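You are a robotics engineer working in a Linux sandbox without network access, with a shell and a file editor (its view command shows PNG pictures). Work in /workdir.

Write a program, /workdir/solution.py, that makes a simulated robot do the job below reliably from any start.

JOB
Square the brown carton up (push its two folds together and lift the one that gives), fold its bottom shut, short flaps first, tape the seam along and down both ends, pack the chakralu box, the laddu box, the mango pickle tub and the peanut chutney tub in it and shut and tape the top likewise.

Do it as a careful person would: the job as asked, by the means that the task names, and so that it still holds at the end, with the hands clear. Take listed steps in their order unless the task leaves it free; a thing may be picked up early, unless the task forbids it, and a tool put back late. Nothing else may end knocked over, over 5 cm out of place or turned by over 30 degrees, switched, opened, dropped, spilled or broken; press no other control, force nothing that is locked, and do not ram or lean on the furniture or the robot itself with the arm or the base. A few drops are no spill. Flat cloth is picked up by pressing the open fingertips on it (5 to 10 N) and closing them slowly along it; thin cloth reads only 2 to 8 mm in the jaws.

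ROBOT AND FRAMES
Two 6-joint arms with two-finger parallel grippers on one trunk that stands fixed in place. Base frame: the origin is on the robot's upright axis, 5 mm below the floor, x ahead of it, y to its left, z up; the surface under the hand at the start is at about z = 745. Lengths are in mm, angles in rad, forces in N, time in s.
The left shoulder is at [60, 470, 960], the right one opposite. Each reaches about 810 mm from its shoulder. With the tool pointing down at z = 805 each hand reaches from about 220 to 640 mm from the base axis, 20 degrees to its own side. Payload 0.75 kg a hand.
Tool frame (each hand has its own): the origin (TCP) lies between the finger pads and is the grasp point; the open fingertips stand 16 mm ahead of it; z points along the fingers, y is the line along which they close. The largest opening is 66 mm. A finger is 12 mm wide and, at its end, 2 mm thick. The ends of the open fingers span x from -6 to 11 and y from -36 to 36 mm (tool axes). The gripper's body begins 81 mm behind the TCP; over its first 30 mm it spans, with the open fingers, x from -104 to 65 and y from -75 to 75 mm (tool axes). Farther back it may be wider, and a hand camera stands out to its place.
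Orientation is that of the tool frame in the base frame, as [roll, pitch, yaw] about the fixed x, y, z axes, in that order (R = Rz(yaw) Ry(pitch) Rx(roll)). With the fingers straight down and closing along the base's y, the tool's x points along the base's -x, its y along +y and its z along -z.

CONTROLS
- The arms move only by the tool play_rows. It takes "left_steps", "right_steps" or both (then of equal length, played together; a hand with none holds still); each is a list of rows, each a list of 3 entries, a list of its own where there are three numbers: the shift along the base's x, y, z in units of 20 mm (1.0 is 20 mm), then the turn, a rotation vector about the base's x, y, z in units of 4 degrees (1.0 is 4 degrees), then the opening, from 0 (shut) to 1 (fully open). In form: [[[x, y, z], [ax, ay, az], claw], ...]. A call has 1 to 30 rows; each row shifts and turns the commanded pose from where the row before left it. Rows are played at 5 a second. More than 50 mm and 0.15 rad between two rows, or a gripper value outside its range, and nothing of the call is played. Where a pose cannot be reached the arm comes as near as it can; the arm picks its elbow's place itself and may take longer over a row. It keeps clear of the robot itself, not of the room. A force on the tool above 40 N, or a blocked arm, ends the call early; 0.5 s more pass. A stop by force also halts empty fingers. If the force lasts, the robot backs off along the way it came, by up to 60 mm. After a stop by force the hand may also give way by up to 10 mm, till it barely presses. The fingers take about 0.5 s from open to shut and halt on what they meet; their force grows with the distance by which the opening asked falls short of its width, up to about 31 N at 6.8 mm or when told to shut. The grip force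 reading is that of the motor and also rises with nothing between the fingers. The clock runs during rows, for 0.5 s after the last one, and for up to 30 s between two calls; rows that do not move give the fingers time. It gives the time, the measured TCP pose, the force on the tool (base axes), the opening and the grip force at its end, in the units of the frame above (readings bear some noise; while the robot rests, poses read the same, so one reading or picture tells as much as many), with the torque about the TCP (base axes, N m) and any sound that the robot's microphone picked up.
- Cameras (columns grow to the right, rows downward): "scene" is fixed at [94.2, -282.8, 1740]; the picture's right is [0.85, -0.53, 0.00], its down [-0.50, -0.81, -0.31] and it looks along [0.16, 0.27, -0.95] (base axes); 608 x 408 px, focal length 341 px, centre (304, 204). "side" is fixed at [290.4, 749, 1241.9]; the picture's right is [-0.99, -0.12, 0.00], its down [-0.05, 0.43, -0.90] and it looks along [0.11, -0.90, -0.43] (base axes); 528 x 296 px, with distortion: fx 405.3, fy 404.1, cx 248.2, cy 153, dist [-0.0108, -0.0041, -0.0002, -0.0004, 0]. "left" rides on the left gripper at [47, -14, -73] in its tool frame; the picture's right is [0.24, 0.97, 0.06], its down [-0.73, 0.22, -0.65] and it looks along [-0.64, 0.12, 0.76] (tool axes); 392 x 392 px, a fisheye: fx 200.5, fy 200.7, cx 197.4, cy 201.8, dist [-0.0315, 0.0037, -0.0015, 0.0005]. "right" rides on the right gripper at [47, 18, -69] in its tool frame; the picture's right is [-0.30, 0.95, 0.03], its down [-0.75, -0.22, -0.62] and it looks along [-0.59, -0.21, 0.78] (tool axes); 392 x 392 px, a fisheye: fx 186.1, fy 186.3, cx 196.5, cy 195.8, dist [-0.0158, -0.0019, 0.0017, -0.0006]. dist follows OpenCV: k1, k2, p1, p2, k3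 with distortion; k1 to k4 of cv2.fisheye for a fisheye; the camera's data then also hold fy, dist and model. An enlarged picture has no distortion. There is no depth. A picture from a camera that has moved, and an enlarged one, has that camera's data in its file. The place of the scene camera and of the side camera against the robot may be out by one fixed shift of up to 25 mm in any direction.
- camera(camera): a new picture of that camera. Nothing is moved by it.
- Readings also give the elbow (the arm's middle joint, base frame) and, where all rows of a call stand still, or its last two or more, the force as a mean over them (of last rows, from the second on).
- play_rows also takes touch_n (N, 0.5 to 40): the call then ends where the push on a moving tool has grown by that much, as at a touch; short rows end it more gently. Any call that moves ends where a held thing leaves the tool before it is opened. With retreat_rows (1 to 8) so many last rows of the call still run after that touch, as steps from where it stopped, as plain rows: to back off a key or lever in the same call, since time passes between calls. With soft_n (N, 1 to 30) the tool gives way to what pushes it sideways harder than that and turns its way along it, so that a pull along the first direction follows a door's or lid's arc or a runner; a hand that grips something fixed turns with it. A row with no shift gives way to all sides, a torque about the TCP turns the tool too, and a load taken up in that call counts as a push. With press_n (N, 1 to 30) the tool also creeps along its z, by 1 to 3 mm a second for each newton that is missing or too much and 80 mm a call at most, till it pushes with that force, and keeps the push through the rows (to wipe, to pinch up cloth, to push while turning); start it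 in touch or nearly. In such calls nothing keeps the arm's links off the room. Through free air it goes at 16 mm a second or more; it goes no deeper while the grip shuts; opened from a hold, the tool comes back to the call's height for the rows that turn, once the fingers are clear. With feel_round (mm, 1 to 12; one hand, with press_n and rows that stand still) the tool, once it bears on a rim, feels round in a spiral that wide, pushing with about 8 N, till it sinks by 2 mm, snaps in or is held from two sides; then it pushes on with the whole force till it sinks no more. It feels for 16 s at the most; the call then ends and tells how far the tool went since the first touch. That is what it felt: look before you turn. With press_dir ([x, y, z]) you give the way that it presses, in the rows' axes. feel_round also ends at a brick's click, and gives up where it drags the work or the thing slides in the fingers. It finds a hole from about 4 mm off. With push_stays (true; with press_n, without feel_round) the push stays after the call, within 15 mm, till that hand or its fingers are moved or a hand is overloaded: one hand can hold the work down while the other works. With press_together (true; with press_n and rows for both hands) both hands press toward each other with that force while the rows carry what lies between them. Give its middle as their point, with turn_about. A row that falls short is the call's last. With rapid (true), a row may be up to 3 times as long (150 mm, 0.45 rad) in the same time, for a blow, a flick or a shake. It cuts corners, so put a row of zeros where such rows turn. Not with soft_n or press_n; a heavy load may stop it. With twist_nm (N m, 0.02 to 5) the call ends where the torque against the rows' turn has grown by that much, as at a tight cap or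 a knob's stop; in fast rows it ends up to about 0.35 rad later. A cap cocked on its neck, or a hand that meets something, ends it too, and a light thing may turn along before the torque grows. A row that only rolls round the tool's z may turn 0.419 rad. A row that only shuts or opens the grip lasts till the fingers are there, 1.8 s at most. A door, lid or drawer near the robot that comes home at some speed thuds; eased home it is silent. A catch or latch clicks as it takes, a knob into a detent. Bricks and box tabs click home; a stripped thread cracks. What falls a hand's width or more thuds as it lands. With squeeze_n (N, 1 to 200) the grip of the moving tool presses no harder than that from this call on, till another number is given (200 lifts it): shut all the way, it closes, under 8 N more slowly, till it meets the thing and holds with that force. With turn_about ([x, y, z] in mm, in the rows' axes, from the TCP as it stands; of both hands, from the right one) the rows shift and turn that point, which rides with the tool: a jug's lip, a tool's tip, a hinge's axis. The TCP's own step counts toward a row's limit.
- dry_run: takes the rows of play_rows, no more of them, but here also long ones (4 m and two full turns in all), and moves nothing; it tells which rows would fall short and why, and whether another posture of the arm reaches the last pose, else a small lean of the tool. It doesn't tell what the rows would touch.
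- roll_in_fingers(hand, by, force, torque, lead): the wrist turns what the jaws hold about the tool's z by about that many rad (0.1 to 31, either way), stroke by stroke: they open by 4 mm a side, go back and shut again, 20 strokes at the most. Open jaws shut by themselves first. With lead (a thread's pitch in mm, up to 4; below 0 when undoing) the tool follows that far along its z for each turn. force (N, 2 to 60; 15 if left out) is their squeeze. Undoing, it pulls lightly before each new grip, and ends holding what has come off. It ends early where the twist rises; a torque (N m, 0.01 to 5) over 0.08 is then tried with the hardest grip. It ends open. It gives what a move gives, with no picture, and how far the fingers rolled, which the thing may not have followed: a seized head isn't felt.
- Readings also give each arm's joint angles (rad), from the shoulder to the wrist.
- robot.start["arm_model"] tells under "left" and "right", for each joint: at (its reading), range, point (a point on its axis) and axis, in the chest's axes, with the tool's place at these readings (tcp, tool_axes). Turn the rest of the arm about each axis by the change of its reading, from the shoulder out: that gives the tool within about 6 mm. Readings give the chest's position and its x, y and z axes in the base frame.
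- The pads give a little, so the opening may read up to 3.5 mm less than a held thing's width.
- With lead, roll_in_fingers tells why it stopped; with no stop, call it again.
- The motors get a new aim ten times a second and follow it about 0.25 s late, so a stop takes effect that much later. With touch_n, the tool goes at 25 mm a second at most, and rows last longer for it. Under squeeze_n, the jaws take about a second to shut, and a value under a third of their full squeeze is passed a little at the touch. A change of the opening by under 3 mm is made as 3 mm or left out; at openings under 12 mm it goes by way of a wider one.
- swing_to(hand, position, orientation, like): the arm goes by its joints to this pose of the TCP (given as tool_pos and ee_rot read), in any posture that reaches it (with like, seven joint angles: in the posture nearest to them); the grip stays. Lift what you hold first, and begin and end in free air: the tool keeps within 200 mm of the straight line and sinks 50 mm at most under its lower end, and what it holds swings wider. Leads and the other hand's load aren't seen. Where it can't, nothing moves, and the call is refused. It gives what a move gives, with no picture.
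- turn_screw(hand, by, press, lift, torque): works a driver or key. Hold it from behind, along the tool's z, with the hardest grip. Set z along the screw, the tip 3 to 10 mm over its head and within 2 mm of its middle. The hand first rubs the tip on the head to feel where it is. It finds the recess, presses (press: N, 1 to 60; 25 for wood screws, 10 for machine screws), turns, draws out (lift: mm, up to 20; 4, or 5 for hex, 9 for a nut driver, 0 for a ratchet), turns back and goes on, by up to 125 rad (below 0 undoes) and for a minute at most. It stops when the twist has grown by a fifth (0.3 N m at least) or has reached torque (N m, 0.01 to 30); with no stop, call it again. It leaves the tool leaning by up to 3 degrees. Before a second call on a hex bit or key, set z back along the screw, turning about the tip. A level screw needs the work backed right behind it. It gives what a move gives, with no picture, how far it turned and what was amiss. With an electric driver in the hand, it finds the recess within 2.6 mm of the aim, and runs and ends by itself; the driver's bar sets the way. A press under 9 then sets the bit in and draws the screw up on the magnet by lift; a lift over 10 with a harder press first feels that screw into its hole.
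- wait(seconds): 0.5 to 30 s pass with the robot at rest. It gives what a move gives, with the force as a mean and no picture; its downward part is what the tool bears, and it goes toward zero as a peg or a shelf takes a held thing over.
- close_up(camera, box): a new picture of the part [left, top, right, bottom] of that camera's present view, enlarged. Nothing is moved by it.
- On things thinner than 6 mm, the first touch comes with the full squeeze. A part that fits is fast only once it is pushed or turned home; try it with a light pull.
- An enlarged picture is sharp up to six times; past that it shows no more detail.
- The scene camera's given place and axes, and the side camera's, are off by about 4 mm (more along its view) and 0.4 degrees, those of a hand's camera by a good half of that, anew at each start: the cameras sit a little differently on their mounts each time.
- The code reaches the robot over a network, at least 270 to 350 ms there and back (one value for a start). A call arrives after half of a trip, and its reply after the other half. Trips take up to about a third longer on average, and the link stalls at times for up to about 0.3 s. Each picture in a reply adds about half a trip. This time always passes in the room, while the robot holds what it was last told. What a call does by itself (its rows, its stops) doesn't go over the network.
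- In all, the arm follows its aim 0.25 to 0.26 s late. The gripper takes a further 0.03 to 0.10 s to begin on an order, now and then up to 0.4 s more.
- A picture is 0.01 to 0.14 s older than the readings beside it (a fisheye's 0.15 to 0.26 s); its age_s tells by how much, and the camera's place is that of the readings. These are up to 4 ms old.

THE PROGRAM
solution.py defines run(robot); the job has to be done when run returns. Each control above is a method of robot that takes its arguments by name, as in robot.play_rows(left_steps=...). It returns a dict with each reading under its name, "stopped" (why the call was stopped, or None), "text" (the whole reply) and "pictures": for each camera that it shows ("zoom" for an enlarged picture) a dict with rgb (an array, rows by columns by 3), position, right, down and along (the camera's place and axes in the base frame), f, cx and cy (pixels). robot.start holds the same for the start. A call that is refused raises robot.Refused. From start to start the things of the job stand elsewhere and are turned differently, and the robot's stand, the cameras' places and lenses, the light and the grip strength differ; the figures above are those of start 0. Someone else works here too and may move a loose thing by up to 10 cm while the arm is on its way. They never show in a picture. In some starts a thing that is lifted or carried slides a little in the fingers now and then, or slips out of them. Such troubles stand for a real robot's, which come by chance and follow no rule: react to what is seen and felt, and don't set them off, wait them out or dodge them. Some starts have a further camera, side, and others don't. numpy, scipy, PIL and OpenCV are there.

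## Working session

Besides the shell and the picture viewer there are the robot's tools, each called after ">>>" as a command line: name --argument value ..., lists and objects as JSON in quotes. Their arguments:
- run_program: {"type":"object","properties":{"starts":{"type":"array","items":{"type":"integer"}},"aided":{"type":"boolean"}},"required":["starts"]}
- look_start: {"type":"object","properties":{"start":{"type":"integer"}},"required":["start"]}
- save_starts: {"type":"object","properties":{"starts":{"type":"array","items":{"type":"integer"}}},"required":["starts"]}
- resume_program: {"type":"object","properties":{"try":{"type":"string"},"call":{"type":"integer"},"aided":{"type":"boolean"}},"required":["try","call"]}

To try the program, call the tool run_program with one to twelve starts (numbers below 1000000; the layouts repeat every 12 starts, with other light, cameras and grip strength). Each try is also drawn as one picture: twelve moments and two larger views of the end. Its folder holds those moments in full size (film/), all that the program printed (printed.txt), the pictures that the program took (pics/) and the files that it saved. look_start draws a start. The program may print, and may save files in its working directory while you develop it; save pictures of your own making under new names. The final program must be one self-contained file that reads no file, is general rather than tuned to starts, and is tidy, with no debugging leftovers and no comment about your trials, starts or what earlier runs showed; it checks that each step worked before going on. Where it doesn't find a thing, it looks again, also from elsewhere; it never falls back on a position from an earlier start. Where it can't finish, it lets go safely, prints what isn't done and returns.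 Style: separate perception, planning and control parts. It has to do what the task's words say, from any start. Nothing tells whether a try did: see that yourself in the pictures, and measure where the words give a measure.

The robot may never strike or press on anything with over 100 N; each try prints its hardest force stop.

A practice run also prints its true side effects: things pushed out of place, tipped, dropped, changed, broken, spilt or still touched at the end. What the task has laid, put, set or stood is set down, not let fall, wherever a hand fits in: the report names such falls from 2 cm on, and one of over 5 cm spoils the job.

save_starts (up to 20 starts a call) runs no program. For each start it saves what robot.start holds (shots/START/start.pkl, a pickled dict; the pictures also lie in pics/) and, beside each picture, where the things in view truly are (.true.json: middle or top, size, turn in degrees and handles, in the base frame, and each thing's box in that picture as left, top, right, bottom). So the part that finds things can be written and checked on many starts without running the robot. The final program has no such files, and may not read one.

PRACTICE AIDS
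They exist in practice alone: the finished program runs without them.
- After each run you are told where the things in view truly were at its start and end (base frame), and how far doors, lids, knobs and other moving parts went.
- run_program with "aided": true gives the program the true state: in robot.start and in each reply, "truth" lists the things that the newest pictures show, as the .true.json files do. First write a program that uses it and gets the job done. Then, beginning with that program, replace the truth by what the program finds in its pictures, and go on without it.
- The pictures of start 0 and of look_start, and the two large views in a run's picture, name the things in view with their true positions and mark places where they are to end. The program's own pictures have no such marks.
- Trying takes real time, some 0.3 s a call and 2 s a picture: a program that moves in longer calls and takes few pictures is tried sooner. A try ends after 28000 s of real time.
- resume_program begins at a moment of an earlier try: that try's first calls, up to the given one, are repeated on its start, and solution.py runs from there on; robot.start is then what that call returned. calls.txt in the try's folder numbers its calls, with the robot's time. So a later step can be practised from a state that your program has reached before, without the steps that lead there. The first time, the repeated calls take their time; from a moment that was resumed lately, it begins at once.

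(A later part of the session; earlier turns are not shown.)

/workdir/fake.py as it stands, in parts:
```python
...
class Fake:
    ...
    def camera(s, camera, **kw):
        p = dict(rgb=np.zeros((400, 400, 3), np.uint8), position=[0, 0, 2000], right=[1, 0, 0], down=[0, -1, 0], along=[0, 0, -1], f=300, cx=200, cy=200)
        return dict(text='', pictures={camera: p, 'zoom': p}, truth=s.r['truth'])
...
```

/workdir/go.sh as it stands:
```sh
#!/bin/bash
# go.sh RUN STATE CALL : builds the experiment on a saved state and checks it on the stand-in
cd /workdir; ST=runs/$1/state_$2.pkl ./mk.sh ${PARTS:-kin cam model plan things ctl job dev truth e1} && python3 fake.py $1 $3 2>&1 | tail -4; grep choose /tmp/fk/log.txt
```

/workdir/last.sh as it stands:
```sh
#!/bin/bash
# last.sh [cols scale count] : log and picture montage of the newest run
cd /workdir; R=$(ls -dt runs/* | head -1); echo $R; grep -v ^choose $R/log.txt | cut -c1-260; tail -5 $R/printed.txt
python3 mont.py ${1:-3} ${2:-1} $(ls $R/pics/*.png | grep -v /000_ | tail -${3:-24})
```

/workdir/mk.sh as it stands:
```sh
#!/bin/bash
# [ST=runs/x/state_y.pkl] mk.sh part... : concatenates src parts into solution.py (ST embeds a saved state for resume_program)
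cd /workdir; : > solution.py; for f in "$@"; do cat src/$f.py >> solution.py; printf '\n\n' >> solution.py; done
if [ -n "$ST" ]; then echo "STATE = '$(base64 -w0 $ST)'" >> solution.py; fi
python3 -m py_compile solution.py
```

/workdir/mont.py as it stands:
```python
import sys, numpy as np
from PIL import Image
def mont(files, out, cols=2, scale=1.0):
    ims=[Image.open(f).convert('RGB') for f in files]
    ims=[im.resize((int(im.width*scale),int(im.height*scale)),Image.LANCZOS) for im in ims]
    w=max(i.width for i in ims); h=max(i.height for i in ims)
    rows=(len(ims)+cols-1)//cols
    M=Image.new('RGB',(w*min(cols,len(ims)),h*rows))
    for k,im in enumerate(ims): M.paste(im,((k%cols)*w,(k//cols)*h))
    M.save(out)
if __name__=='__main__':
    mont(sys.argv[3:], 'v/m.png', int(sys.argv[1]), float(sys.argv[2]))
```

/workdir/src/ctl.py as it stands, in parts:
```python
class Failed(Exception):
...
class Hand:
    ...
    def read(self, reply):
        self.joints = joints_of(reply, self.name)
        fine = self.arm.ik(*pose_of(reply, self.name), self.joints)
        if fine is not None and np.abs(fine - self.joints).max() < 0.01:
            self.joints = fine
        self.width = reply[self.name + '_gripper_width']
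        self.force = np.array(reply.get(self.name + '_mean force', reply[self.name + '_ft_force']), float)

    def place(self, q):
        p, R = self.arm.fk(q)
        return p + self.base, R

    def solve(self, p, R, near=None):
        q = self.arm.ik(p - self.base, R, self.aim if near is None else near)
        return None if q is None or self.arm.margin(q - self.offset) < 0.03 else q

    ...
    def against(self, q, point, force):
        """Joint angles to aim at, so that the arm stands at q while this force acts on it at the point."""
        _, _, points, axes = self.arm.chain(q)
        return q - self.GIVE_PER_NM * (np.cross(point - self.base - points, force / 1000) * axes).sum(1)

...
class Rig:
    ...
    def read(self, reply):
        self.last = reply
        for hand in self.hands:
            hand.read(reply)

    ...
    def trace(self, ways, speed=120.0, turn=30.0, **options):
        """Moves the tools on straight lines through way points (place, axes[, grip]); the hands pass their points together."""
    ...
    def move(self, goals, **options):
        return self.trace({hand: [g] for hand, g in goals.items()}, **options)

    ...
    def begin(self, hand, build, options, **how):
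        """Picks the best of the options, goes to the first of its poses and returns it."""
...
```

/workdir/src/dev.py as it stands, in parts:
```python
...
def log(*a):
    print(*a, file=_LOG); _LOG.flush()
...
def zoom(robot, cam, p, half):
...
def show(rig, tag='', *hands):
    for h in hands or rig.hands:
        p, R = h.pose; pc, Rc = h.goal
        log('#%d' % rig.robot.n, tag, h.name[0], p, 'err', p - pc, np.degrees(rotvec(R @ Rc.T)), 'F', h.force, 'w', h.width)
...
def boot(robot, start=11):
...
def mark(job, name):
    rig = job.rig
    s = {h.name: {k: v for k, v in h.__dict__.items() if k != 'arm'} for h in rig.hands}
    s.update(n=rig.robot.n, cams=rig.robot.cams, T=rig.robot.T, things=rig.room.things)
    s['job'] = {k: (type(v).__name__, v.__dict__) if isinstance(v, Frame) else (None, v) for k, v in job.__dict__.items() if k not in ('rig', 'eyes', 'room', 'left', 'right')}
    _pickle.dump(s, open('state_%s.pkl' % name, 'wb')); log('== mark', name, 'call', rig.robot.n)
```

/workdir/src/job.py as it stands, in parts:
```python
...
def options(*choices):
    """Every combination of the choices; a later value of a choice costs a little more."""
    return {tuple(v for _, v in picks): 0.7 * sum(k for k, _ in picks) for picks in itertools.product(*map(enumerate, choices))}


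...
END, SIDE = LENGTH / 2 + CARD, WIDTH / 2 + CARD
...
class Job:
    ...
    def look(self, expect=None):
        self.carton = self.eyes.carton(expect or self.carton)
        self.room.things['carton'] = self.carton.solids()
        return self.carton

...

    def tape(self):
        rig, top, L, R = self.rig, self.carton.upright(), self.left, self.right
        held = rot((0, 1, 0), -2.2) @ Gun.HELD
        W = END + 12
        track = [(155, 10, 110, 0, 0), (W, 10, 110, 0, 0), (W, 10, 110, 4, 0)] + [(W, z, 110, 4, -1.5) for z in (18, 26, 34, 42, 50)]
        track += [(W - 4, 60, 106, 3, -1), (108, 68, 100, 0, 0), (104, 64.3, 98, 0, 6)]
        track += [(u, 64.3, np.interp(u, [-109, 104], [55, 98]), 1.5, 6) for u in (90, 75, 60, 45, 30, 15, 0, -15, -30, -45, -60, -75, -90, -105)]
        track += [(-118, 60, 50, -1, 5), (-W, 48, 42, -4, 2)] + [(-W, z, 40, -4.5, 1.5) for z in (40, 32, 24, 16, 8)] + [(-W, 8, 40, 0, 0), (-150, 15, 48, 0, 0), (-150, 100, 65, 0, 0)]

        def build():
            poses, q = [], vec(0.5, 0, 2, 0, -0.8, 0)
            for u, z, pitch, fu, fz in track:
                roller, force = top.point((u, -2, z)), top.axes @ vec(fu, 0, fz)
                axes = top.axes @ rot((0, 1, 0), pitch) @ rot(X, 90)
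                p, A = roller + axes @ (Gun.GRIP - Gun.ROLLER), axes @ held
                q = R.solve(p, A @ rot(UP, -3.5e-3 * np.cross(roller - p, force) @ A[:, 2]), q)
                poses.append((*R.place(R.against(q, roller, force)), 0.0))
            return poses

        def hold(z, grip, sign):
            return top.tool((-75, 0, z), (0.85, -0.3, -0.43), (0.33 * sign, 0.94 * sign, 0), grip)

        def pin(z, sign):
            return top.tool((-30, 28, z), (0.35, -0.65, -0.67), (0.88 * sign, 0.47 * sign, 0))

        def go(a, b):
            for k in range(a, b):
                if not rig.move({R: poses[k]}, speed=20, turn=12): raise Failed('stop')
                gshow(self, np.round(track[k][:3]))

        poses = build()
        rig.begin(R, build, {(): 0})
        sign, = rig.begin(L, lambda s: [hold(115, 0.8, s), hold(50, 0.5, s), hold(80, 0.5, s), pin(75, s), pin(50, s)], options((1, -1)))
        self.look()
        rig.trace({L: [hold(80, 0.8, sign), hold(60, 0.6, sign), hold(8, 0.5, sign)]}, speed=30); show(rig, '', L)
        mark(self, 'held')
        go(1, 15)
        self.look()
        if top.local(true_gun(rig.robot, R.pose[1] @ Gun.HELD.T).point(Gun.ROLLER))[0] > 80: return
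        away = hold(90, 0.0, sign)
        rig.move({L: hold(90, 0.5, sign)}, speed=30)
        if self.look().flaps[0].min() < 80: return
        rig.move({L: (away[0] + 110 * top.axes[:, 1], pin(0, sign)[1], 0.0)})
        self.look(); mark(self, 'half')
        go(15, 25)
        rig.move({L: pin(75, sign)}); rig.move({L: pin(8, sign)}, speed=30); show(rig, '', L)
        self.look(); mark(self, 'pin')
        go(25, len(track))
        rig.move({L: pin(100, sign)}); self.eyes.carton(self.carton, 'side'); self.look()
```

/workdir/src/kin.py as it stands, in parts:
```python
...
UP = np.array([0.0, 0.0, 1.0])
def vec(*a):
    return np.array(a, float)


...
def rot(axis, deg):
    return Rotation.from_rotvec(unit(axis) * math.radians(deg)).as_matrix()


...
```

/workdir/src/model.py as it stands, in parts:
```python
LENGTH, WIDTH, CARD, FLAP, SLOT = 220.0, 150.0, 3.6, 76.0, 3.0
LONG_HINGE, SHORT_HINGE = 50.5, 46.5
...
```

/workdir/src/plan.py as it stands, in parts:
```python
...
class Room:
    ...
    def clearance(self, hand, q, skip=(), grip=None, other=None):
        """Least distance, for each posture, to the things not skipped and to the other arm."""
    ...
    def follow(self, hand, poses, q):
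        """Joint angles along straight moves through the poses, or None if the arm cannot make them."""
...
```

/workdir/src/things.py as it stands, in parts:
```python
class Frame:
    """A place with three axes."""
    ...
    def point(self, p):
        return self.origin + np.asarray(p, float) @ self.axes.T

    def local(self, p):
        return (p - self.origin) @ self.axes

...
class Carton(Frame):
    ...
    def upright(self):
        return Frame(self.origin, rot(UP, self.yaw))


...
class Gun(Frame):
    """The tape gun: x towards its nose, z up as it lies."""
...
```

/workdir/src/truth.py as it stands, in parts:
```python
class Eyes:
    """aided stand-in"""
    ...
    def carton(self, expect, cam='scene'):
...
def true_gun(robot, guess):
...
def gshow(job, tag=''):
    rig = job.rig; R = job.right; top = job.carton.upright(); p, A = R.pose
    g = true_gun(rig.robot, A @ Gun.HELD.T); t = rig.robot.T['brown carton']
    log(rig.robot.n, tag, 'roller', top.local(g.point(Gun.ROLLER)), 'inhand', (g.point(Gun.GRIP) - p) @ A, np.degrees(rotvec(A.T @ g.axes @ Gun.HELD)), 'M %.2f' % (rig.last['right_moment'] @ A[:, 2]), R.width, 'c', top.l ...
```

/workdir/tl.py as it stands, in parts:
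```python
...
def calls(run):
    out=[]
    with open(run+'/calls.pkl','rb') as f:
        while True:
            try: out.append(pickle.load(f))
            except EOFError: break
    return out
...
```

View /workdir/v/m.png

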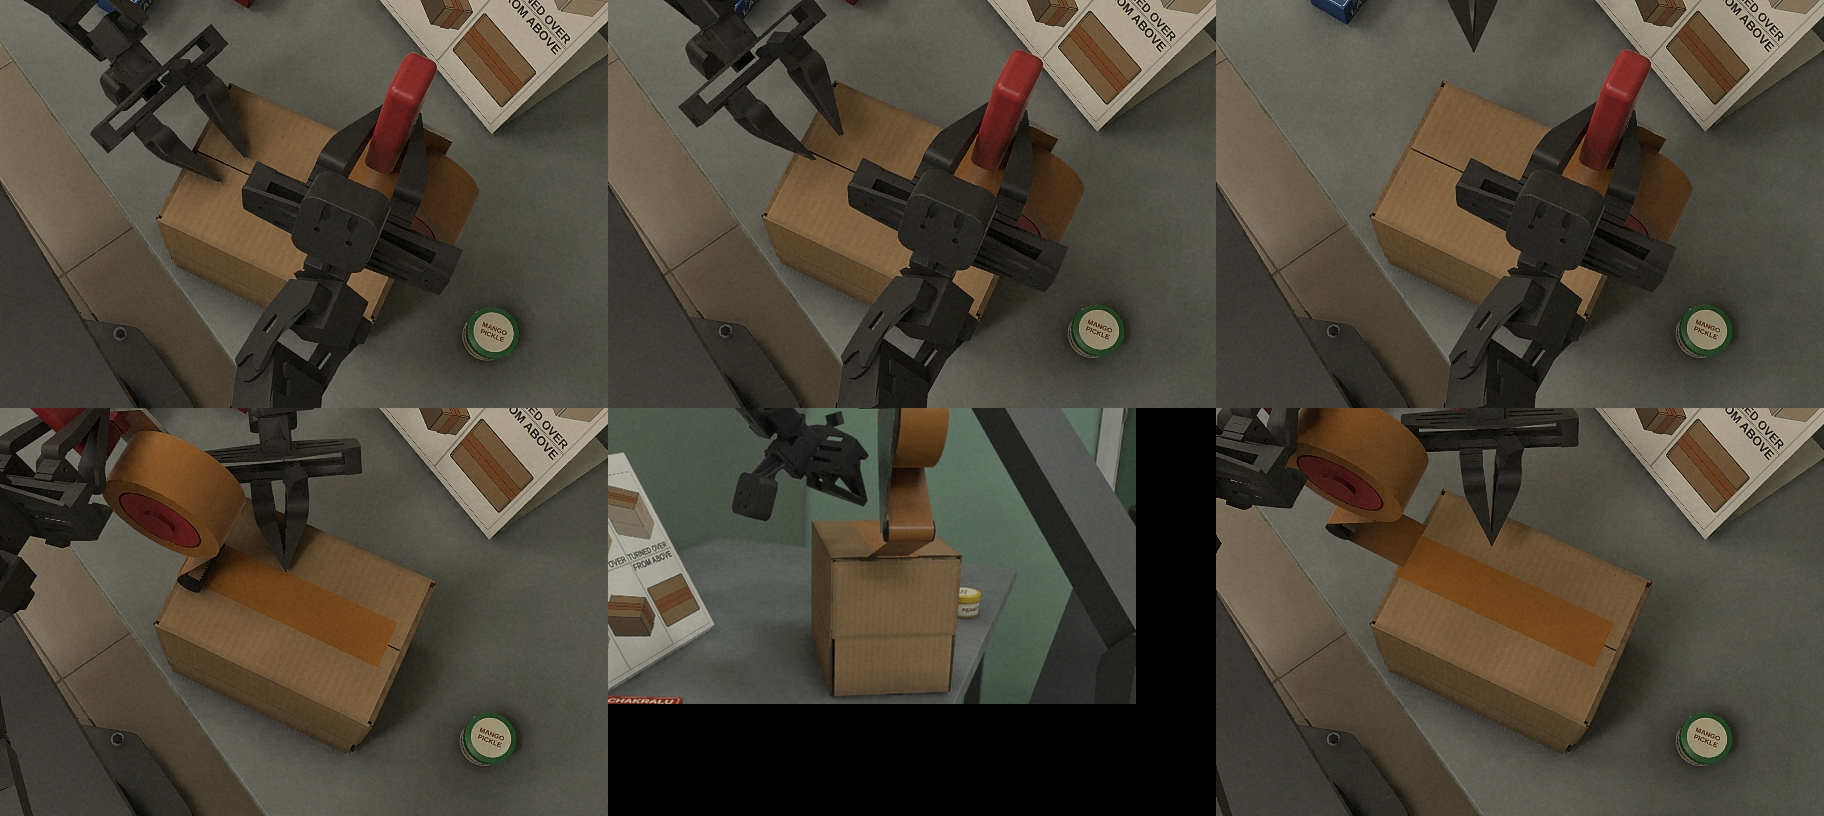

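```bash
cd /workdir
cat >> src/truth.py <<'EOF'
def _held_gun(self, expect):
    zoom(self.robot, 'scene', expect.point(Gun.ROLL), 200)
    return true_gun(self.robot, expect.axes)
Eyes.held_gun = _held_gun
EOF
python3 - <<'EOF'
s=open('/workdir/src/job.py').read()
a=s.index("    def tape(self):")
s=s[:a]+'''    def tape(self):
        rig, top, L, R = self.rig, self.carton.upright(), self.left, self.right
        W, H = END + 12, LONG_HINGE + CARD / 2 + 12
        ready = [(W + 30, 8, 125, 0, 0)]
        first = [(W, 8, 125, 0, 0)] + [(W, z, 125, 5, -1) for z in (8, 20, 32, 44)] + [(W - 2, 60, 118, 2, -1), (110, 70, 100, 0, 0), (104, H + 3, 84, 0, 0)]
        first += [(u, H, 82, 0.7, 5) for u in (102, 85, 65, 45)]
        second = [(u, H, 80, 0.7, 5) for u in (20, -10, -40, -70, -95)] + [(-115, H, 80, 0.7, 4), (-W - 10, 56, 78, 0, 1), (-W - 6, 46, 60, 0, 0), (-W - 2, 44, 40, 0, 0)]
        second += [(-W, z, 38, -5, 1) for z in (42, 30, 18, 4)] + [(-W - 10, 4, 38, 0, 0), (-W - 25, 15, 48, 0, 0), (-W - 25, 130, 70, 0, 0)]
        seat = Frame(-Gun.GRIP @ Gun.HELD, Gun.HELD.T)

        def poses(track):
            out, q = [], vec(0.5, 0, 2, 0, -0.8, 0)
            for u, z, pitch, fu, fz in track:
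                roller, force = top.point((u, 0, z)), top.axes @ vec(fu, 0, fz)
                axes = top.axes @ rot((0, 1, 0), pitch) @ rot(X, 90) @ seat.axes.T
                p = roller - axes @ seat.point(Gun.ROLLER)
                q = R.solve(p, axes @ rot(UP, -3.5e-3 * np.cross(roller - p, force) @ axes[:, 2]), q)
                out.append((*R.place(R.against(q, roller, force)), 0.0))
            return out

        def hold(z, grip, sign):
            return top.tool((-75, 0, z), (0.85, -0.3, -0.43), (0.33 * sign, 0.94 * sign, 0), grip)

        def pin(z, sign):
            return top.tool((-35, 52, z), (0.3, -0.68, -0.67), (0.91 * sign, 0.4 * sign, 0))

        def go(track):
            for t, pose in zip(track, poses(track)):
                if not rig.move({R: pose}, speed=20, turn=12): raise Failed('stop')
                gshow(self, np.round(t[:3]))

        rig.begin(R, lambda: poses(ready + first + second), {(): 0})
        sign, = rig.begin(L, lambda s: [hold(115, 0.8, s), hold(50, 0.5, s), hold(80, 0.5, s), pin(75, s), pin(50, s)], options((1, -1)))
        rig.trace({L: [hold(80, 0.8, sign), hold(60, 0.6, sign), hold(8, 0.5, sign)]}, speed=30); show(rig, '', L)
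        top = self.look().upright()
        tool = Frame(*R.pose)
        gun = self.eyes.held_gun(Gun(tool.point(seat.origin), tool.axes @ seat.axes))
        seat = Frame(tool.local(gun.origin), tool.axes.T @ gun.axes)
        rig.robot.camera(camera='right'); rig.robot.camera(camera='left')
        go(ready + first)
        rig.move({L: hold(90, 0.5, sign)}, speed=30)
        if self.look().flaps[0].min() < 80: return
        rig.move({L: pin(85, sign)}); rig.move({L: pin(12, sign)}, speed=30); show(rig, '', L)
        log('gaps', [round(self.room.clearance(R, q, ('carton',))[0]) for q in self.room.follow(R, poses(first[-1:] + second), R.aim)])
        self.look(); mark(self, 'half')
        go(second)
        rig.move({L: pin(100, sign)}); self.eyes.carton(self.carton, 'side'); self.look()
'''
open('/workdir/src/job.py','w').write(s)
EOF
./go.sh 058_start11 gun 100
```

```text
0.2 s
fake ok
choose right () gap 29 ease 0.35 [ 10.  15. 119. -29. -48.  55.] [  79.   26.   65.   89.  -48. -109.]
choose left (-1,) gap 14 ease -0.02 [ 44.  15. 108.  95.  30.  69.] [35. 56. 38. 48. 87. 88.]
```

>>> resume_program --try "058_start11" --call 100 --aided true

```text
start 11: the program crashed; ended at 407 s after 41 calls; force stops 1, the hardest at 40 N; side effects: parcel back bottom is still touched; parcel gun is still touched; picture: runs/060_start11/film.png
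truly, at the start (base frame, mm): brown carton middle [446.0, 51.0, 744.0], turned -79.0 degrees; chakralu box middle [569.0, 262.0, 762.0], turned -157.0 degrees; brown carton inside top [402.0, 43.0, 820.0], turned -79.0 degrees; laddu box middle [435.0, 315.0, 760.0], turned -155.0 degrees; mango pickle tub middle [531.0, -264.0, 761.0], turned -56.0 degrees; peanut chutney tub middle [350.0, -313.0, 761.0], turned -83.0 degrees; brown carton back bottom flap middle [386.0, -113.0, 753.0], turned to 0.0 degrees (shut 90.0, open 0.0); brown carton back wall middle [474.0, -96.0, 753.0], turned to 178.0 degrees (shut 90.0, open 0.0); brown carton left bottom flap middle [356.0, 70.0, 750.0], turned to 0.0 degrees (shut 90.0, open 0.0); brown carton front bottom flap middle [359.0, 35.0, 744.0], turned to 0.0 degrees (shut 90.0, open 0.0); brown carton left wall middle [440.0, 85.0, 750.0], turned to 2.0 degrees (shut 90.0, open 0.0); brown carton back top flap middle [561.0, -80.0, 753.0], turned to 0.0 degrees (shut 90.0, open 0.0); brown carton left top flap middle [523.0, 101.0, 750.0], turned to 0.0 degrees (shut 90.0, open 0.0); brown carton front top flap middle [533.0, 67.0, 744.0], turned to 0.0 degrees (shut 90.0, open 0.0); red tape gun middle [482.0, -432.0, 771.0], turned -3.0 degrees
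truly, at the end (base frame, mm): brown carton middle [348.0, -99.0, 868.0], turned -59.0 degrees; chakralu box middle [569.0, 262.0, 762.0], turned -157.0 degrees; brown carton inside top [414.0, -60.0, 913.0], turned -59.0 degrees; laddu box middle [435.0, 315.0, 760.0], turned -155.0 degrees; mango pickle tub middle [534.0, -264.0, 761.0], turned -56.0 degrees; peanut chutney tub middle [350.0, -313.0, 761.0], turned -83.0 degrees; brown carton back bottom flap middle [447.0, -40.0, 919.0], turned to 90.3 degrees (shut 90.0, open 0.0); brown carton back wall middle [480.0, -21.0, 868.0], turned to 90.0 degrees (shut 90.0, open 0.0); brown carton left bottom flap middle [376.0, 3.0, 915.0], turned to 90.0 degrees (shut 90.0, open 0.0); red tape gun middle [308.0, 131.0, 980.0], turned -61.0 degrees; brown carton front bottom flap middle [380.0, -80.0, 919.0], turned to 90.3 degrees (shut 90.0, open 0.0); brown carton left wall middle [357.0, 36.0, 868.0], turned to 90.0 degrees (shut 90.0, open 0.0); brown carton right bottom flap middle [451.0, -124.0, 915.0], turned to 90.0 degrees (shut 90.0, open 0.0); brown carton back top flap middle [479.0, -21.0, 779.0], turned to 0.7 degrees (shut 90.0, open 0.0); brown carton right wall middle [471.0, -156.0, 868.0], turned to 90.0 degrees (shut 90.0, open 0.0); brown carton left top flap middle [357.0, 36.0, 783.0], turned to 0.0 degrees (shut 90.0, open 0.0)
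truly, parts that move: brown carton back bottom flap turns from 90 (shut) to 0 (open) degrees: 0 at the start, 0 to 90.3 on the way, 90.3 at the end; brown carton back wall turns from 90 (shut) to 0 (open) degrees: 178 at the start, 90 to 178 on the way, 90 at the end; brown carton left bottom flap turns from 90 (shut) to 0 (open) degrees: 0 at the start, 0 to 90 on the way, 90 at the end; brown carton front bottom flap turns from 90 (shut) to 0 (open) degrees: 0 at the start, 0 to 90.3 on the way, 90.3 at the end; brown carton left wall turns from 90 (shut) to 0 (open) degrees: 2 at the start, 2 to 90 on the way, 90 at the end; brown carton back top flap turns from 90 (shut) to 0 (open) degrees: 0 at the start, 0 to 1.9 on the way, 0.7 at the end; brown carton left top flap turns from 90 (shut) to 0 (open) degrees: 0 at the start, 0 to 0 on the way, 0 at the end; brown carton front top flap turns from 90 (shut) to 0 (open) degrees: 0 at the start, 0 to 1.5 on the way, 1.5 at the end
Traceback (most recent call last):
  File "solution.py", line 1041, in run
    job.tape(); mark(job, 'taped')
    ~~~~~~~~^^
  File "solution.py", line 895, in tape
    go(second)
    ~~^^^^^^^^
  File "solution.py", line 878, in go
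    if not rig.move({R: pose}, speed=20, turn=12): raise Failed('stop')
                                                   ^^^^^^^^^^^^^^^^^^^^
<run_path>.Failed: stop
```

```bash
cd /workdir; ./last.sh 4 0.8 8
```

```text
runs/060_start11
#104  l [371.7  12.  927.2] err [ 2.6 -9.9 46.4] [-5.2 -1.6 -0.6] F [-3.1  4.6 28.6] w 32.9
#105 carton [413.8 -59.8 868.1] az -59.4 up [0.0, -0.0, 1.0] skew 90 [[90, 90, 90, 90], [1, 0, 1, 0]] n 10
109 [156.   8. 125.] roller [158.4  -0.6  10.5] inhand [ 4.6 -0.3 -0.6] [-2.  -7.7  0. ] M -0.13 21.8 c [  0.4 -76.6] 0.4 
110 [126.   8. 125.] roller [125.9   1.   12. ] inhand [ 4.  -0.4 -0.9] [-1.3 -8.3  0.6] M -0.17 21.8 c [  0.4 -76.6] 0.4 
111 [126.   8. 125.] roller [125.2   2.2  11.9] inhand [ 5.5 -0.6 -0.6] [-0.5 -8.2 -3.9] M -0.88 22.2 c [  0.4 -76.6] 0.4 rip
112 [126.  20. 125.] roller [125.9   3.8  20.8] inhand [ 5.8 -0.9 -0.2] [ 0.4 -8.7 -4.7] M -0.76 22.6 c [  0.4 -76.6] 0.4 rip
113 [126.  32. 125.] roller [125.    4.3  33.8] inhand [ 5.3 -0.4  0.1] [ 0.4 -8.8 -4.7] M -0.82 22.6 c [  0.4 -76.6] 0.4 rip
114 [126.  44. 125.] roller [125.    4.3  45.8] inhand [ 5.  -0.7  0.2] [ 0.5 -8.9 -4.7] M -0.77 22.6 c [  0.4 -76.6] 0.4 
115 [124.  60. 118.] roller [112.5  17.   71.3] inhand [ 6.  -0.8  0.5] [  2.2 -11.9  -0.7] M -0.15 21.8 c [  0.4 -76.6] 0.4 rip
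116 [110  70 100] roller [113.1  14.7  70.7] inhand [5.9 0.7 0.3] [  0.9 -12.1  -1.1] M 0.01 21.8 c [  0.4 -76.6] 0.4 
117 [104.  67.  84.] roller [103.9  15.   70.8] inhand [6.  0.8 1.3] [  0.1 -11.7  -0.9] M 0.09 21.8 c [  0.4 -76.6] 0.4 
118 [102.  64.  82.] roller [102.5  14.7  64.7] inhand [6.2 1.2 1.6] [  1.2 -12.   -0.8] M -0.04 21.8 c [  0.4 -76.6] 0.4 
119 [85. 64. 82.] roller [86.1 12.7 64.5] inhand [6.1 1.  1.5] [  0.8 -11.4  -0.7] M -0.16 21.8 c [  0.4 -76.6] 0.4 rip
120 [65. 64. 82.] roller [67.6 13.2 64.3] inhand [6.3 1.1 1.6] [  1.4 -11.2  -0.9] M -0.18 21.8 c [  0.4 -76.6] 0.4 rip
121 [45. 64. 82.] roller [45.3 12.4 64.5] inhand [6.  1.4 1.4] [  0.7 -11.2  -0.4] M -0.17 21.8 c [  0.4 -76.6] 0.4 rip
#123 carton [413.6 -60.2 868.1] az -59.4 up [0.0, -0.0, 1.0] skew 90 [[90, 90, 90, 90], [2, 0, 1, 0]] n 10
#125  l [450.2   0.1 932. ] err [ 1.6 -7.7 43. ] [-3.9 -1.3  0.4] F [ 18.2 -12.9  28. ] w 0.0
gaps [36, 36, 36, 36, 36, 36, 36, 36, 36, 36, 36, 37, 37, 38, 40, 40, 41, 42, 42, 43, 44, 45, 33, 24, 16, 11, 7, 4, 4, 5, 17, 34, 44, 43, 43, 43, 42, 42, 42, 42, 41]
#126 carton [413.7 -60.1 868.1] az -59.3 up [0.0, 0.0, 1.0] skew 90 [[90, 90, 90, 90], [2, 0, 1, 0]] n 10
== mark half call 126
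127 [20. 64. 80.] roller [19.7  8.9 64.6] inhand [5.7 0.9 1.5] [  0.5 -10.2  -0.9] M -0.11 21.8 c [ -0.1 -76.4] 0.3 rip
128 [-10.  64.  80.] roller [-11.8   2.4  64.6] inhand [5.  1.4 1.5] [ 0.2 -8.5 -0.8] M -0.16 21.8 c [ -0.1 -76.4] 0.3 rip
129 [-40.  64.  80.] roller [-40.4   3.   64.5] inhand [5.4 2.2 1.2] [-1.1 -8.8 -1.1] M -0.19 21.8 c [ -0.1 -76.4] 0.3 rip, rip
130 [-70.  64.  80.] roller [-69.6   2.9  64.5] inhand [5.2 2.2 1.2] [-1.3 -8.6 -0.7] M -0.17 21.8 c [ -0.1 -76.4] 0.3 rip
131 [-95.  64.  80.] roller [-93.4   4.1  64.3] inhand [5.5 2.  1.7] [-0.4 -8.6 -1.3] M -0.19 21.8 c [ -0.1 -76.4] 0.3 rip, rip
132 [-115.   64.   80.] roller [-126.6    0.5   48.5] inhand [5.6 1.2 2.2] [ 1.4 -8.6  0.1] M 0.18 21.8 c [ -0.1 -76.4] 0.3 
133 [-136.   56.   78.] roller [-140.2    3.8   56.1] inhand [5.7 2.1 1.7] [ 0.2 -8.3  0. ] M 0.10 21.8 c [ -0.1 -76.4] 0.3 
134 [-132.   46.   60.] roller [-135.5    4.4   49.7] inhand [5.6 2.  1.2] [-1.1 -8.3 -0.3] M 0.24 21.8 c [ -0.1 -76.4] 0.3 
135 [-128.   44.   40.] roller [-131.9    4.    47. ] inhand [5.8 3.1 1.7] [-0.5 -8.  -0.3] M 0.38 21.8 c [ -0.1 -76.4] 0.3 
136 [-126.   42.   38.] roller [-126.7    5.1   35.9] inhand [5.8 3.4 0.9] [-0.6 -8.1  3.6] M 0.95 22.6 c [ -0.1 -76.4] 0.3 
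137 [-126.   30.   38.] roller [-125.7    5.5   24.2] inhand [6.3 2.6 1.6] [-0.1 -8.   4.6] M 0.74 22.6 c [ -0.1 -76.4] 0.3 
138 [-126.   18.   38.] roller [-127.7    4.8   10.3] inhand [5.4 3.3 1.1] [-0.4 -8.   4.9] M 0.80 22.6 c [ -0.1 -76.4] 0.3 
139 [-126.    4.   38.] roller [-127.7    4.8   -3.7] inhand [5.3 2.5 0.9] [-0.1 -8.1  5. ] M 0.78 22.6 c [ -0.1 -76.4] 0.3 
140 [-136.    4.   38.] roller [-155.     4.8   -5.7] inhand [6.1 3.3 1.4] [-0.9 -8.2  4.7] M 0.26 22.6 c [ -0.1 -76.4] 0.3 
#141 play_rows stopped in row 4 (right hand): the force on the tool passed its limit at 40 N (the readings are from after the stop); the commanded pose is now the measured one
    ~~^^^^^^^^
  File "solution.py", line 878, in go
    if not rig.move({R: pose}, speed=20, turn=12): raise Failed('stop')
                                                   ^^^^^^^^^^^^^^^^^^^^
<run_path>.Failed: stop
```

View /workdir/v/m.png

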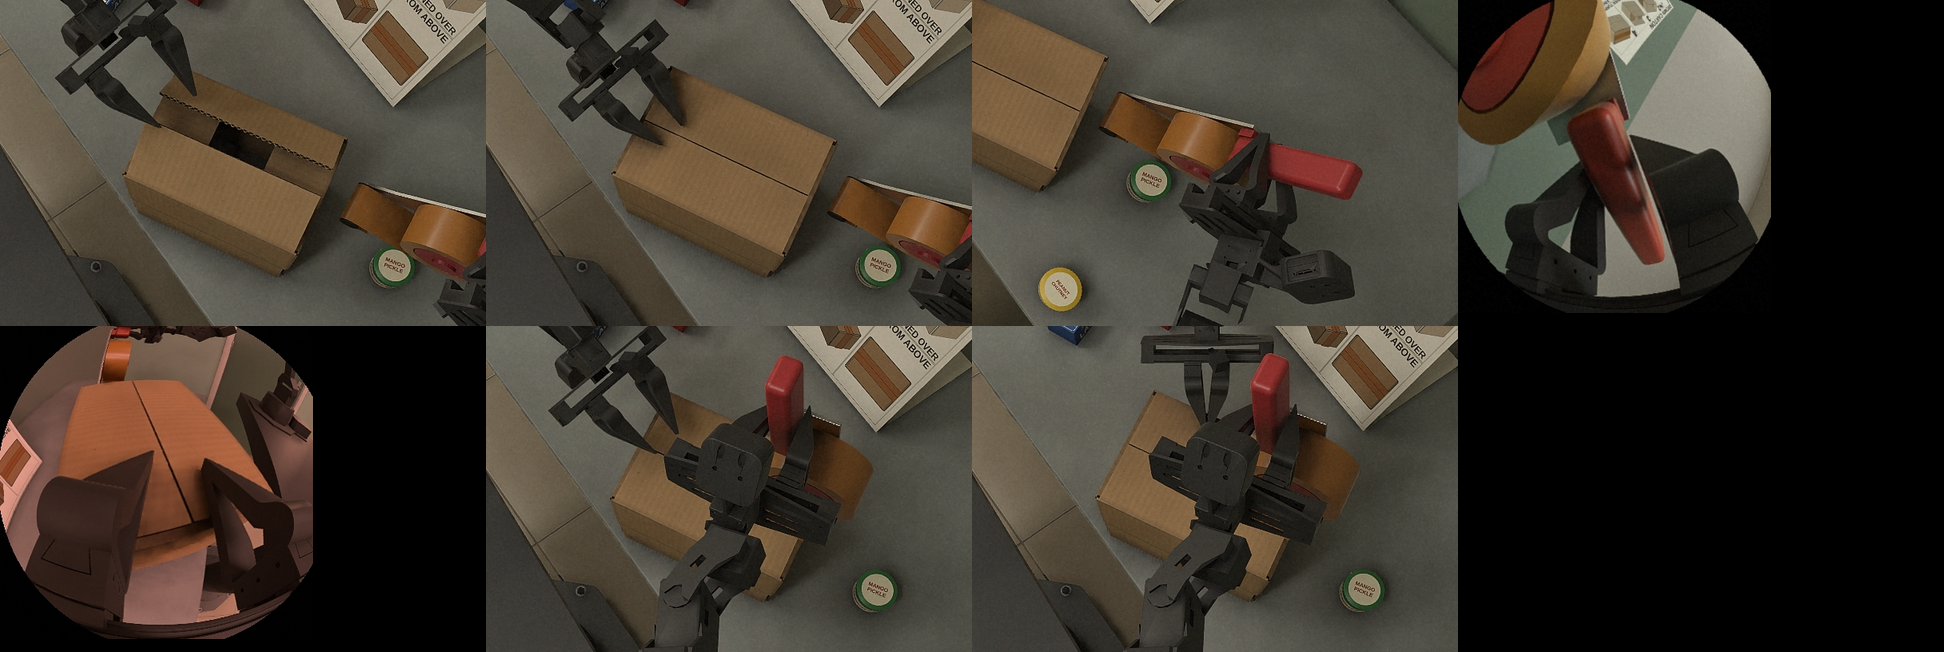

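```bash
cd /workdir; cat > src/e1.py <<'EOF'
def run(robot):
    robot, rig, job = boot(robot)
    for h in rig.hands: log(np.degrees(h.joints), h.force, h.pose[0])
    c = job.carton.point((-125, 0, 30))
    zoom(robot, 'scene', job.carton.origin + 50 * UP, 190); zoom(robot, 'scene', c, 70); zoom(robot, 'side', c, 250); zoom(robot, 'side', c, 80); robot.camera(camera='left')
EOF
ST=runs/060_start11/state_half.pkl ./mk.sh kin cam model plan things ctl job dev truth e1
```

```text
(no output)
```

>>> resume_program --try "060_start11" --call 138 --aided true

```text
start 11: the program ran to its end; ended at 404 s after 5 calls; force stops 0; side effects: parcel back bottom is still touched; parcel gun is still touched; picture: runs/061_start11/film.png
truly, at the start (base frame, mm): brown carton middle [446.0, 51.0, 744.0], turned -79.0 degrees; chakralu box middle [569.0, 262.0, 762.0], turned -157.0 degrees; brown carton inside top [402.0, 43.0, 820.0], turned -79.0 degrees; laddu box middle [435.0, 315.0, 760.0], turned -155.0 degrees; mango pickle tub middle [531.0, -264.0, 761.0], turned -56.0 degrees; peanut chutney tub middle [350.0, -313.0, 761.0], turned -83.0 degrees; brown carton back bottom flap middle [386.0, -113.0, 753.0], turned to 0.0 degrees (shut 90.0, open 0.0); brown carton back wall middle [474.0, -96.0, 753.0], turned to 178.0 degrees (shut 90.0, open 0.0); brown carton left bottom flap middle [356.0, 70.0, 750.0], turned to 0.0 degrees (shut 90.0, open 0.0); brown carton front bottom flap middle [359.0, 35.0, 744.0], turned to 0.0 degrees (shut 90.0, open 0.0); brown carton left wall middle [440.0, 85.0, 750.0], turned to 2.0 degrees (shut 90.0, open 0.0); brown carton back top flap middle [561.0, -80.0, 753.0], turned to 0.0 degrees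 (shut 90.0, open 0.0); brown carton left top flap middle [523.0, 101.0, 750.0], turned to 0.0 degrees (shut 90.0, open 0.0); brown carton front top flap middle [533.0, 67.0, 744.0], turned to 0.0 degrees (shut 90.0, open 0.0); red tape gun middle [482.0, -432.0, 771.0], turned -3.0 degrees
truly, at the end (base frame, mm): brown carton middle [348.0, -99.0, 868.0], turned -59.0 degrees; chakralu box middle [569.0, 262.0, 762.0], turned -157.0 degrees; brown carton inside top [414.0, -60.0, 913.0], turned -59.0 degrees; laddu box middle [435.0, 315.0, 760.0], turned -155.0 degrees; mango pickle tub middle [534.0, -264.0, 761.0], turned -56.0 degrees; peanut chutney tub middle [350.0, -313.0, 761.0], turned -83.0 degrees; brown carton back bottom flap middle [447.0, -40.0, 919.0], turned to 90.3 degrees (shut 90.0, open 0.0); brown carton back wall middle [480.0, -21.0, 868.0], turned to 90.0 degrees (shut 90.0, open 0.0); brown carton left bottom flap middle [376.0, 3.0, 915.0], turned to 90.0 degrees (shut 90.0, open 0.0); red tape gun middle [318.0, 118.0, 1009.0], turned -60.0 degrees; brown carton front bottom flap middle [380.0, -80.0, 919.0], turned to 90.3 degrees (shut 90.0, open 0.0); brown carton left wall middle [357.0, 36.0, 868.0], turned to 90.0 degrees (shut 90.0, open 0.0); brown carton right bottom flap middle [451.0, -124.0, 915.0], turned to 90.0 degrees (shut 90.0, open 0.0); brown carton back top flap middle [479.0, -21.0, 779.0], turned to 0.7 degrees (shut 90.0, open 0.0); brown carton right wall middle [471.0, -156.0, 868.0], turned to 90.0 degrees (shut 90.0, open 0.0); brown carton left top flap middle [357.0, 36.0, 783.0], turned to 0.0 degrees (shut 90.0, open 0.0)
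truly, parts that move: brown carton back bottom flap turns from 90 (shut) to 0 (open) degrees: 0 at the start, 0 to 90.3 on the way, 90.3 at the end; brown carton back wall turns from 90 (shut) to 0 (open) degrees: 178 at the start, 90 to 178 on the way, 90 at the end; brown carton left bottom flap turns from 90 (shut) to 0 (open) degrees: 0 at the start, 0 to 90 on the way, 90 at the end; brown carton front bottom flap turns from 90 (shut) to 0 (open) degrees: 0 at the start, 0 to 90.3 on the way, 90.3 at the end; brown carton left wall turns from 90 (shut) to 0 (open) degrees: 2 at the start, 2 to 90 on the way, 90 at the end; brown carton back top flap turns from 90 (shut) to 0 (open) degrees: 0 at the start, 0 to 1.9 on the way, 0.7 at the end; brown carton left top flap turns from 90 (shut) to 0 (open) degrees: 0 at the start, 0 to 0 on the way, 0 at the end; brown carton front top flap turns from 90 (shut) to 0 (open) degrees: 0 at the start, 0 to 1.5 on the way, 1.5 at the end
```

```bash
cd /workdir; ./last.sh 3 1 5
```

```text
runs/061_start11
[35.4 57.6 34.4 50.4 87.5 89.4] [ 18.2 -12.9  28. ] [450.2   0.1 932. ]
[ 52.2   2.1 105.5  70.5 -23.1 -75.7] [-1.6 -7.4  4.4] [ 448.   -94.9 1139.3]
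```

View /workdir/v/m.png

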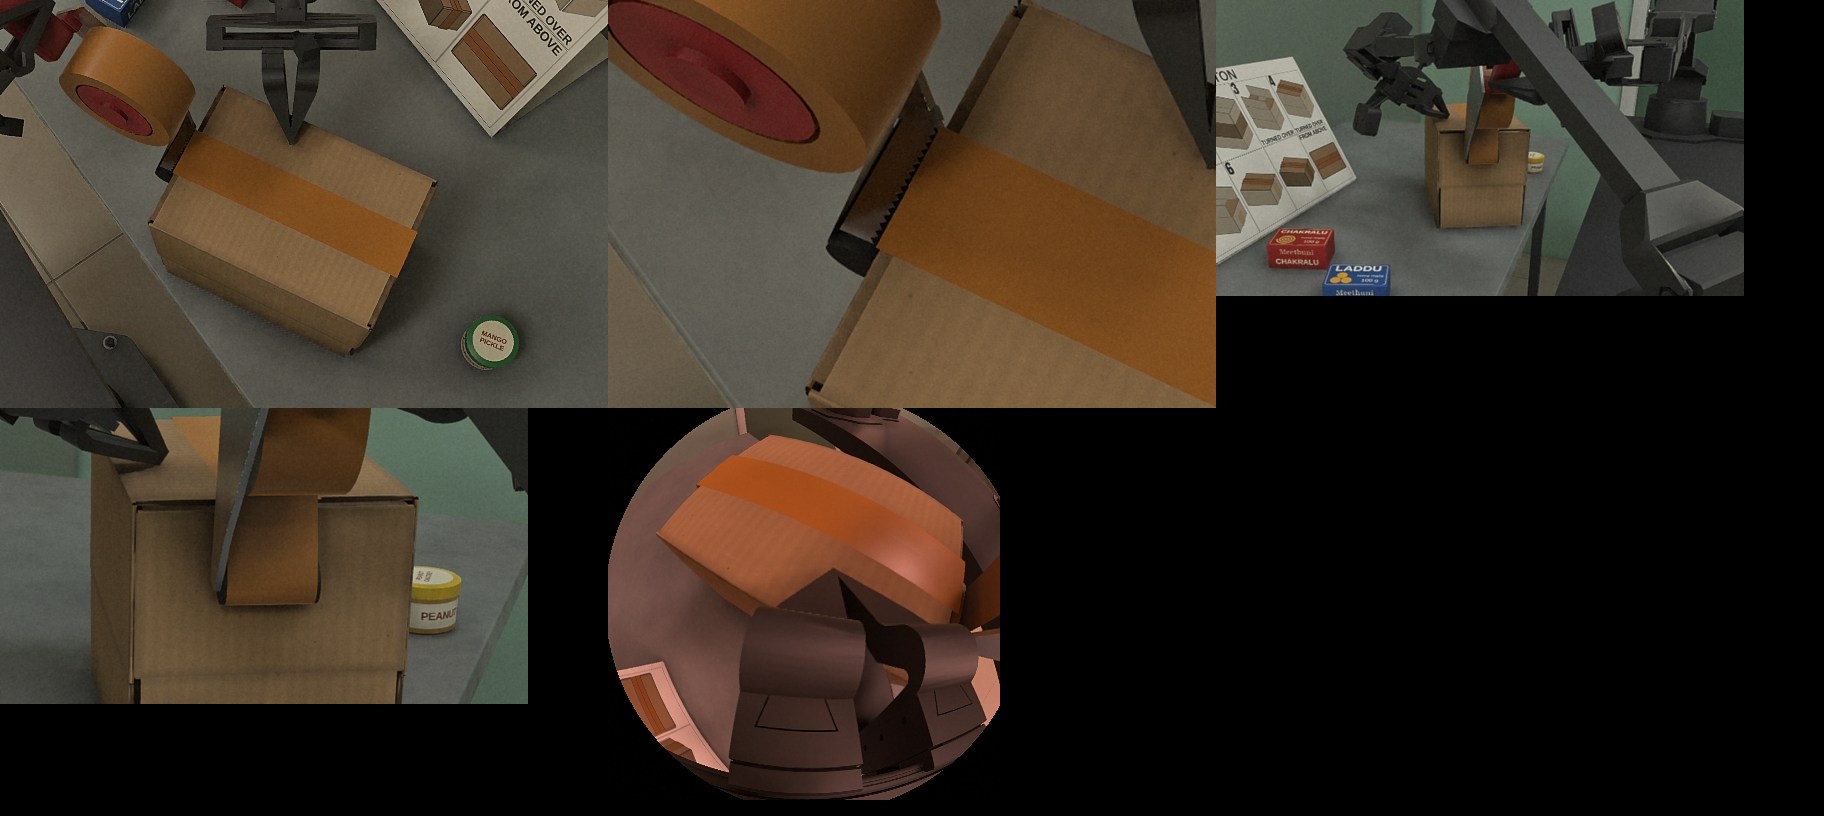

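```bash
cd /workdir; cat tl.py; ls runs/060_start11/film | tail -4; ls shots/0 shots/0/pics; cat runs/060_start11/calls.txt | tail -3 | cut -c1-300; python3 - <<'EOF'
from tl import *
for n,name,kw,r in calls('runs/060_start11')[-3:]:
    print(n, r['right_tool_pos'], np.degrees(r['right_joint angles']).round(), r['right_ft_force'], r['right_moment'], len(kw.get('right_steps',[])))
EOF
```

```text
import sys, json, pickle, glob, os
for _f in ('kin','cam'): exec(open(f'/workdir/src/{_f}.py').read())
from PIL import Image
np.set_printoptions(precision=1,suppress=True,linewidth=200)
def loadpic(f):
    d=json.load(open(f[:-4]+'.json')); d['rgb']=np.array(Image.open(f).convert('RGB')); return View(d)
def calls(run):
    out=[]
    with open(run+'/calls.pkl','rb') as f:
        while True:
            try: out.append(pickle.load(f))
            except EOFError: break
    return out
def ortho(v,o,ex,ey,xr,yr,s=4,grid=10):
    xs=np.arange(xr[0],xr[1],1/s); ys=np.arange(yr[1],yr[0],-1/s)
    P=o+xs[None,:,None]*ex+ys[:,None,None]*ey
    uv=v.project(P).astype(np.float32)-0.5
    im=cv2.remap(v.rgb,uv[...,0],uv[...,1],cv2.INTER_CUBIC)
    im=np.clip(im*1.6,0,255).astype(np.uint8)
    if grid:
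        for x in range(int(np.ceil(xr[0]/grid))*grid,xr[1],grid):
            for y in range(int(np.ceil(yr[0]/grid))*grid,yr[1],grid):
                cv2.circle(im,(int((x-xr[0])*s),int((yr[1]-y)*s)),2 if x%50==0 and y%50==0 else 0,(0,255,255),-1)
            if x%50==0: cv2.putText(im,str(x),(int((x-xr[0])*s),12),0,0.4,(255,255,0))
        for y in range(int(np.ceil(yr[0]/50))*50,yr[1],50): cv2.putText(im,str(y),(0,int((yr[1]-y)*s)),0,0.4,(255,255,0))
    return im
def save(im,f='v/m.png'): Image.fromarray(im).save('/workdir/'+f)
def lastrun(k=1): return sorted(glob.glob('/workdir/runs/*'),key=lambda p:int(os.path.basename(p).split('_')[0]))[-k]
def truths(i):
    T={}
    for f in glob.glob(f'/workdir/shots/{i}/pics/*.true.json'):
        for t in json.load(open(f))['things']: T[t['name'].replace('brown carton ','')]=t
    return T
08_396s.png
09_396s.png
10_407s.png
11_407s.png
shots/0:
pics
start.pkl

shots/0/pics:
000_left.json
000_left.png
000_left.true.json
000_right.json
000_right.png
000_right.true.json
000_scene.json
000_scene.png
000_scene.true.json
000_side.json
000_side.png
000_side.true.json
139 403.2 s play_rows
140 405.4 s play_rows
141 407.1 s play_rows
139 [298.5, 177.3, 1020.7] [  84.   53.    0.   48.   89.  -60. -137.] [-2.9, 4.8, 0.3] [0.64, 0.44, -0.3] 4
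140 [285.4, 191.1, 1027.2] [  85.   55.    0.   42.   91.  -60. -138.] [-1.2, -19.2, -3.9] [0.28, 0.02, -0.03] 7
141 [288.9, 188.5, 1011.8] [  85.   55.    0.   44.   92.  -60. -135.] [-1.3, -11.1, -3.8] [0.25, 0.01, 0.06] 9
```

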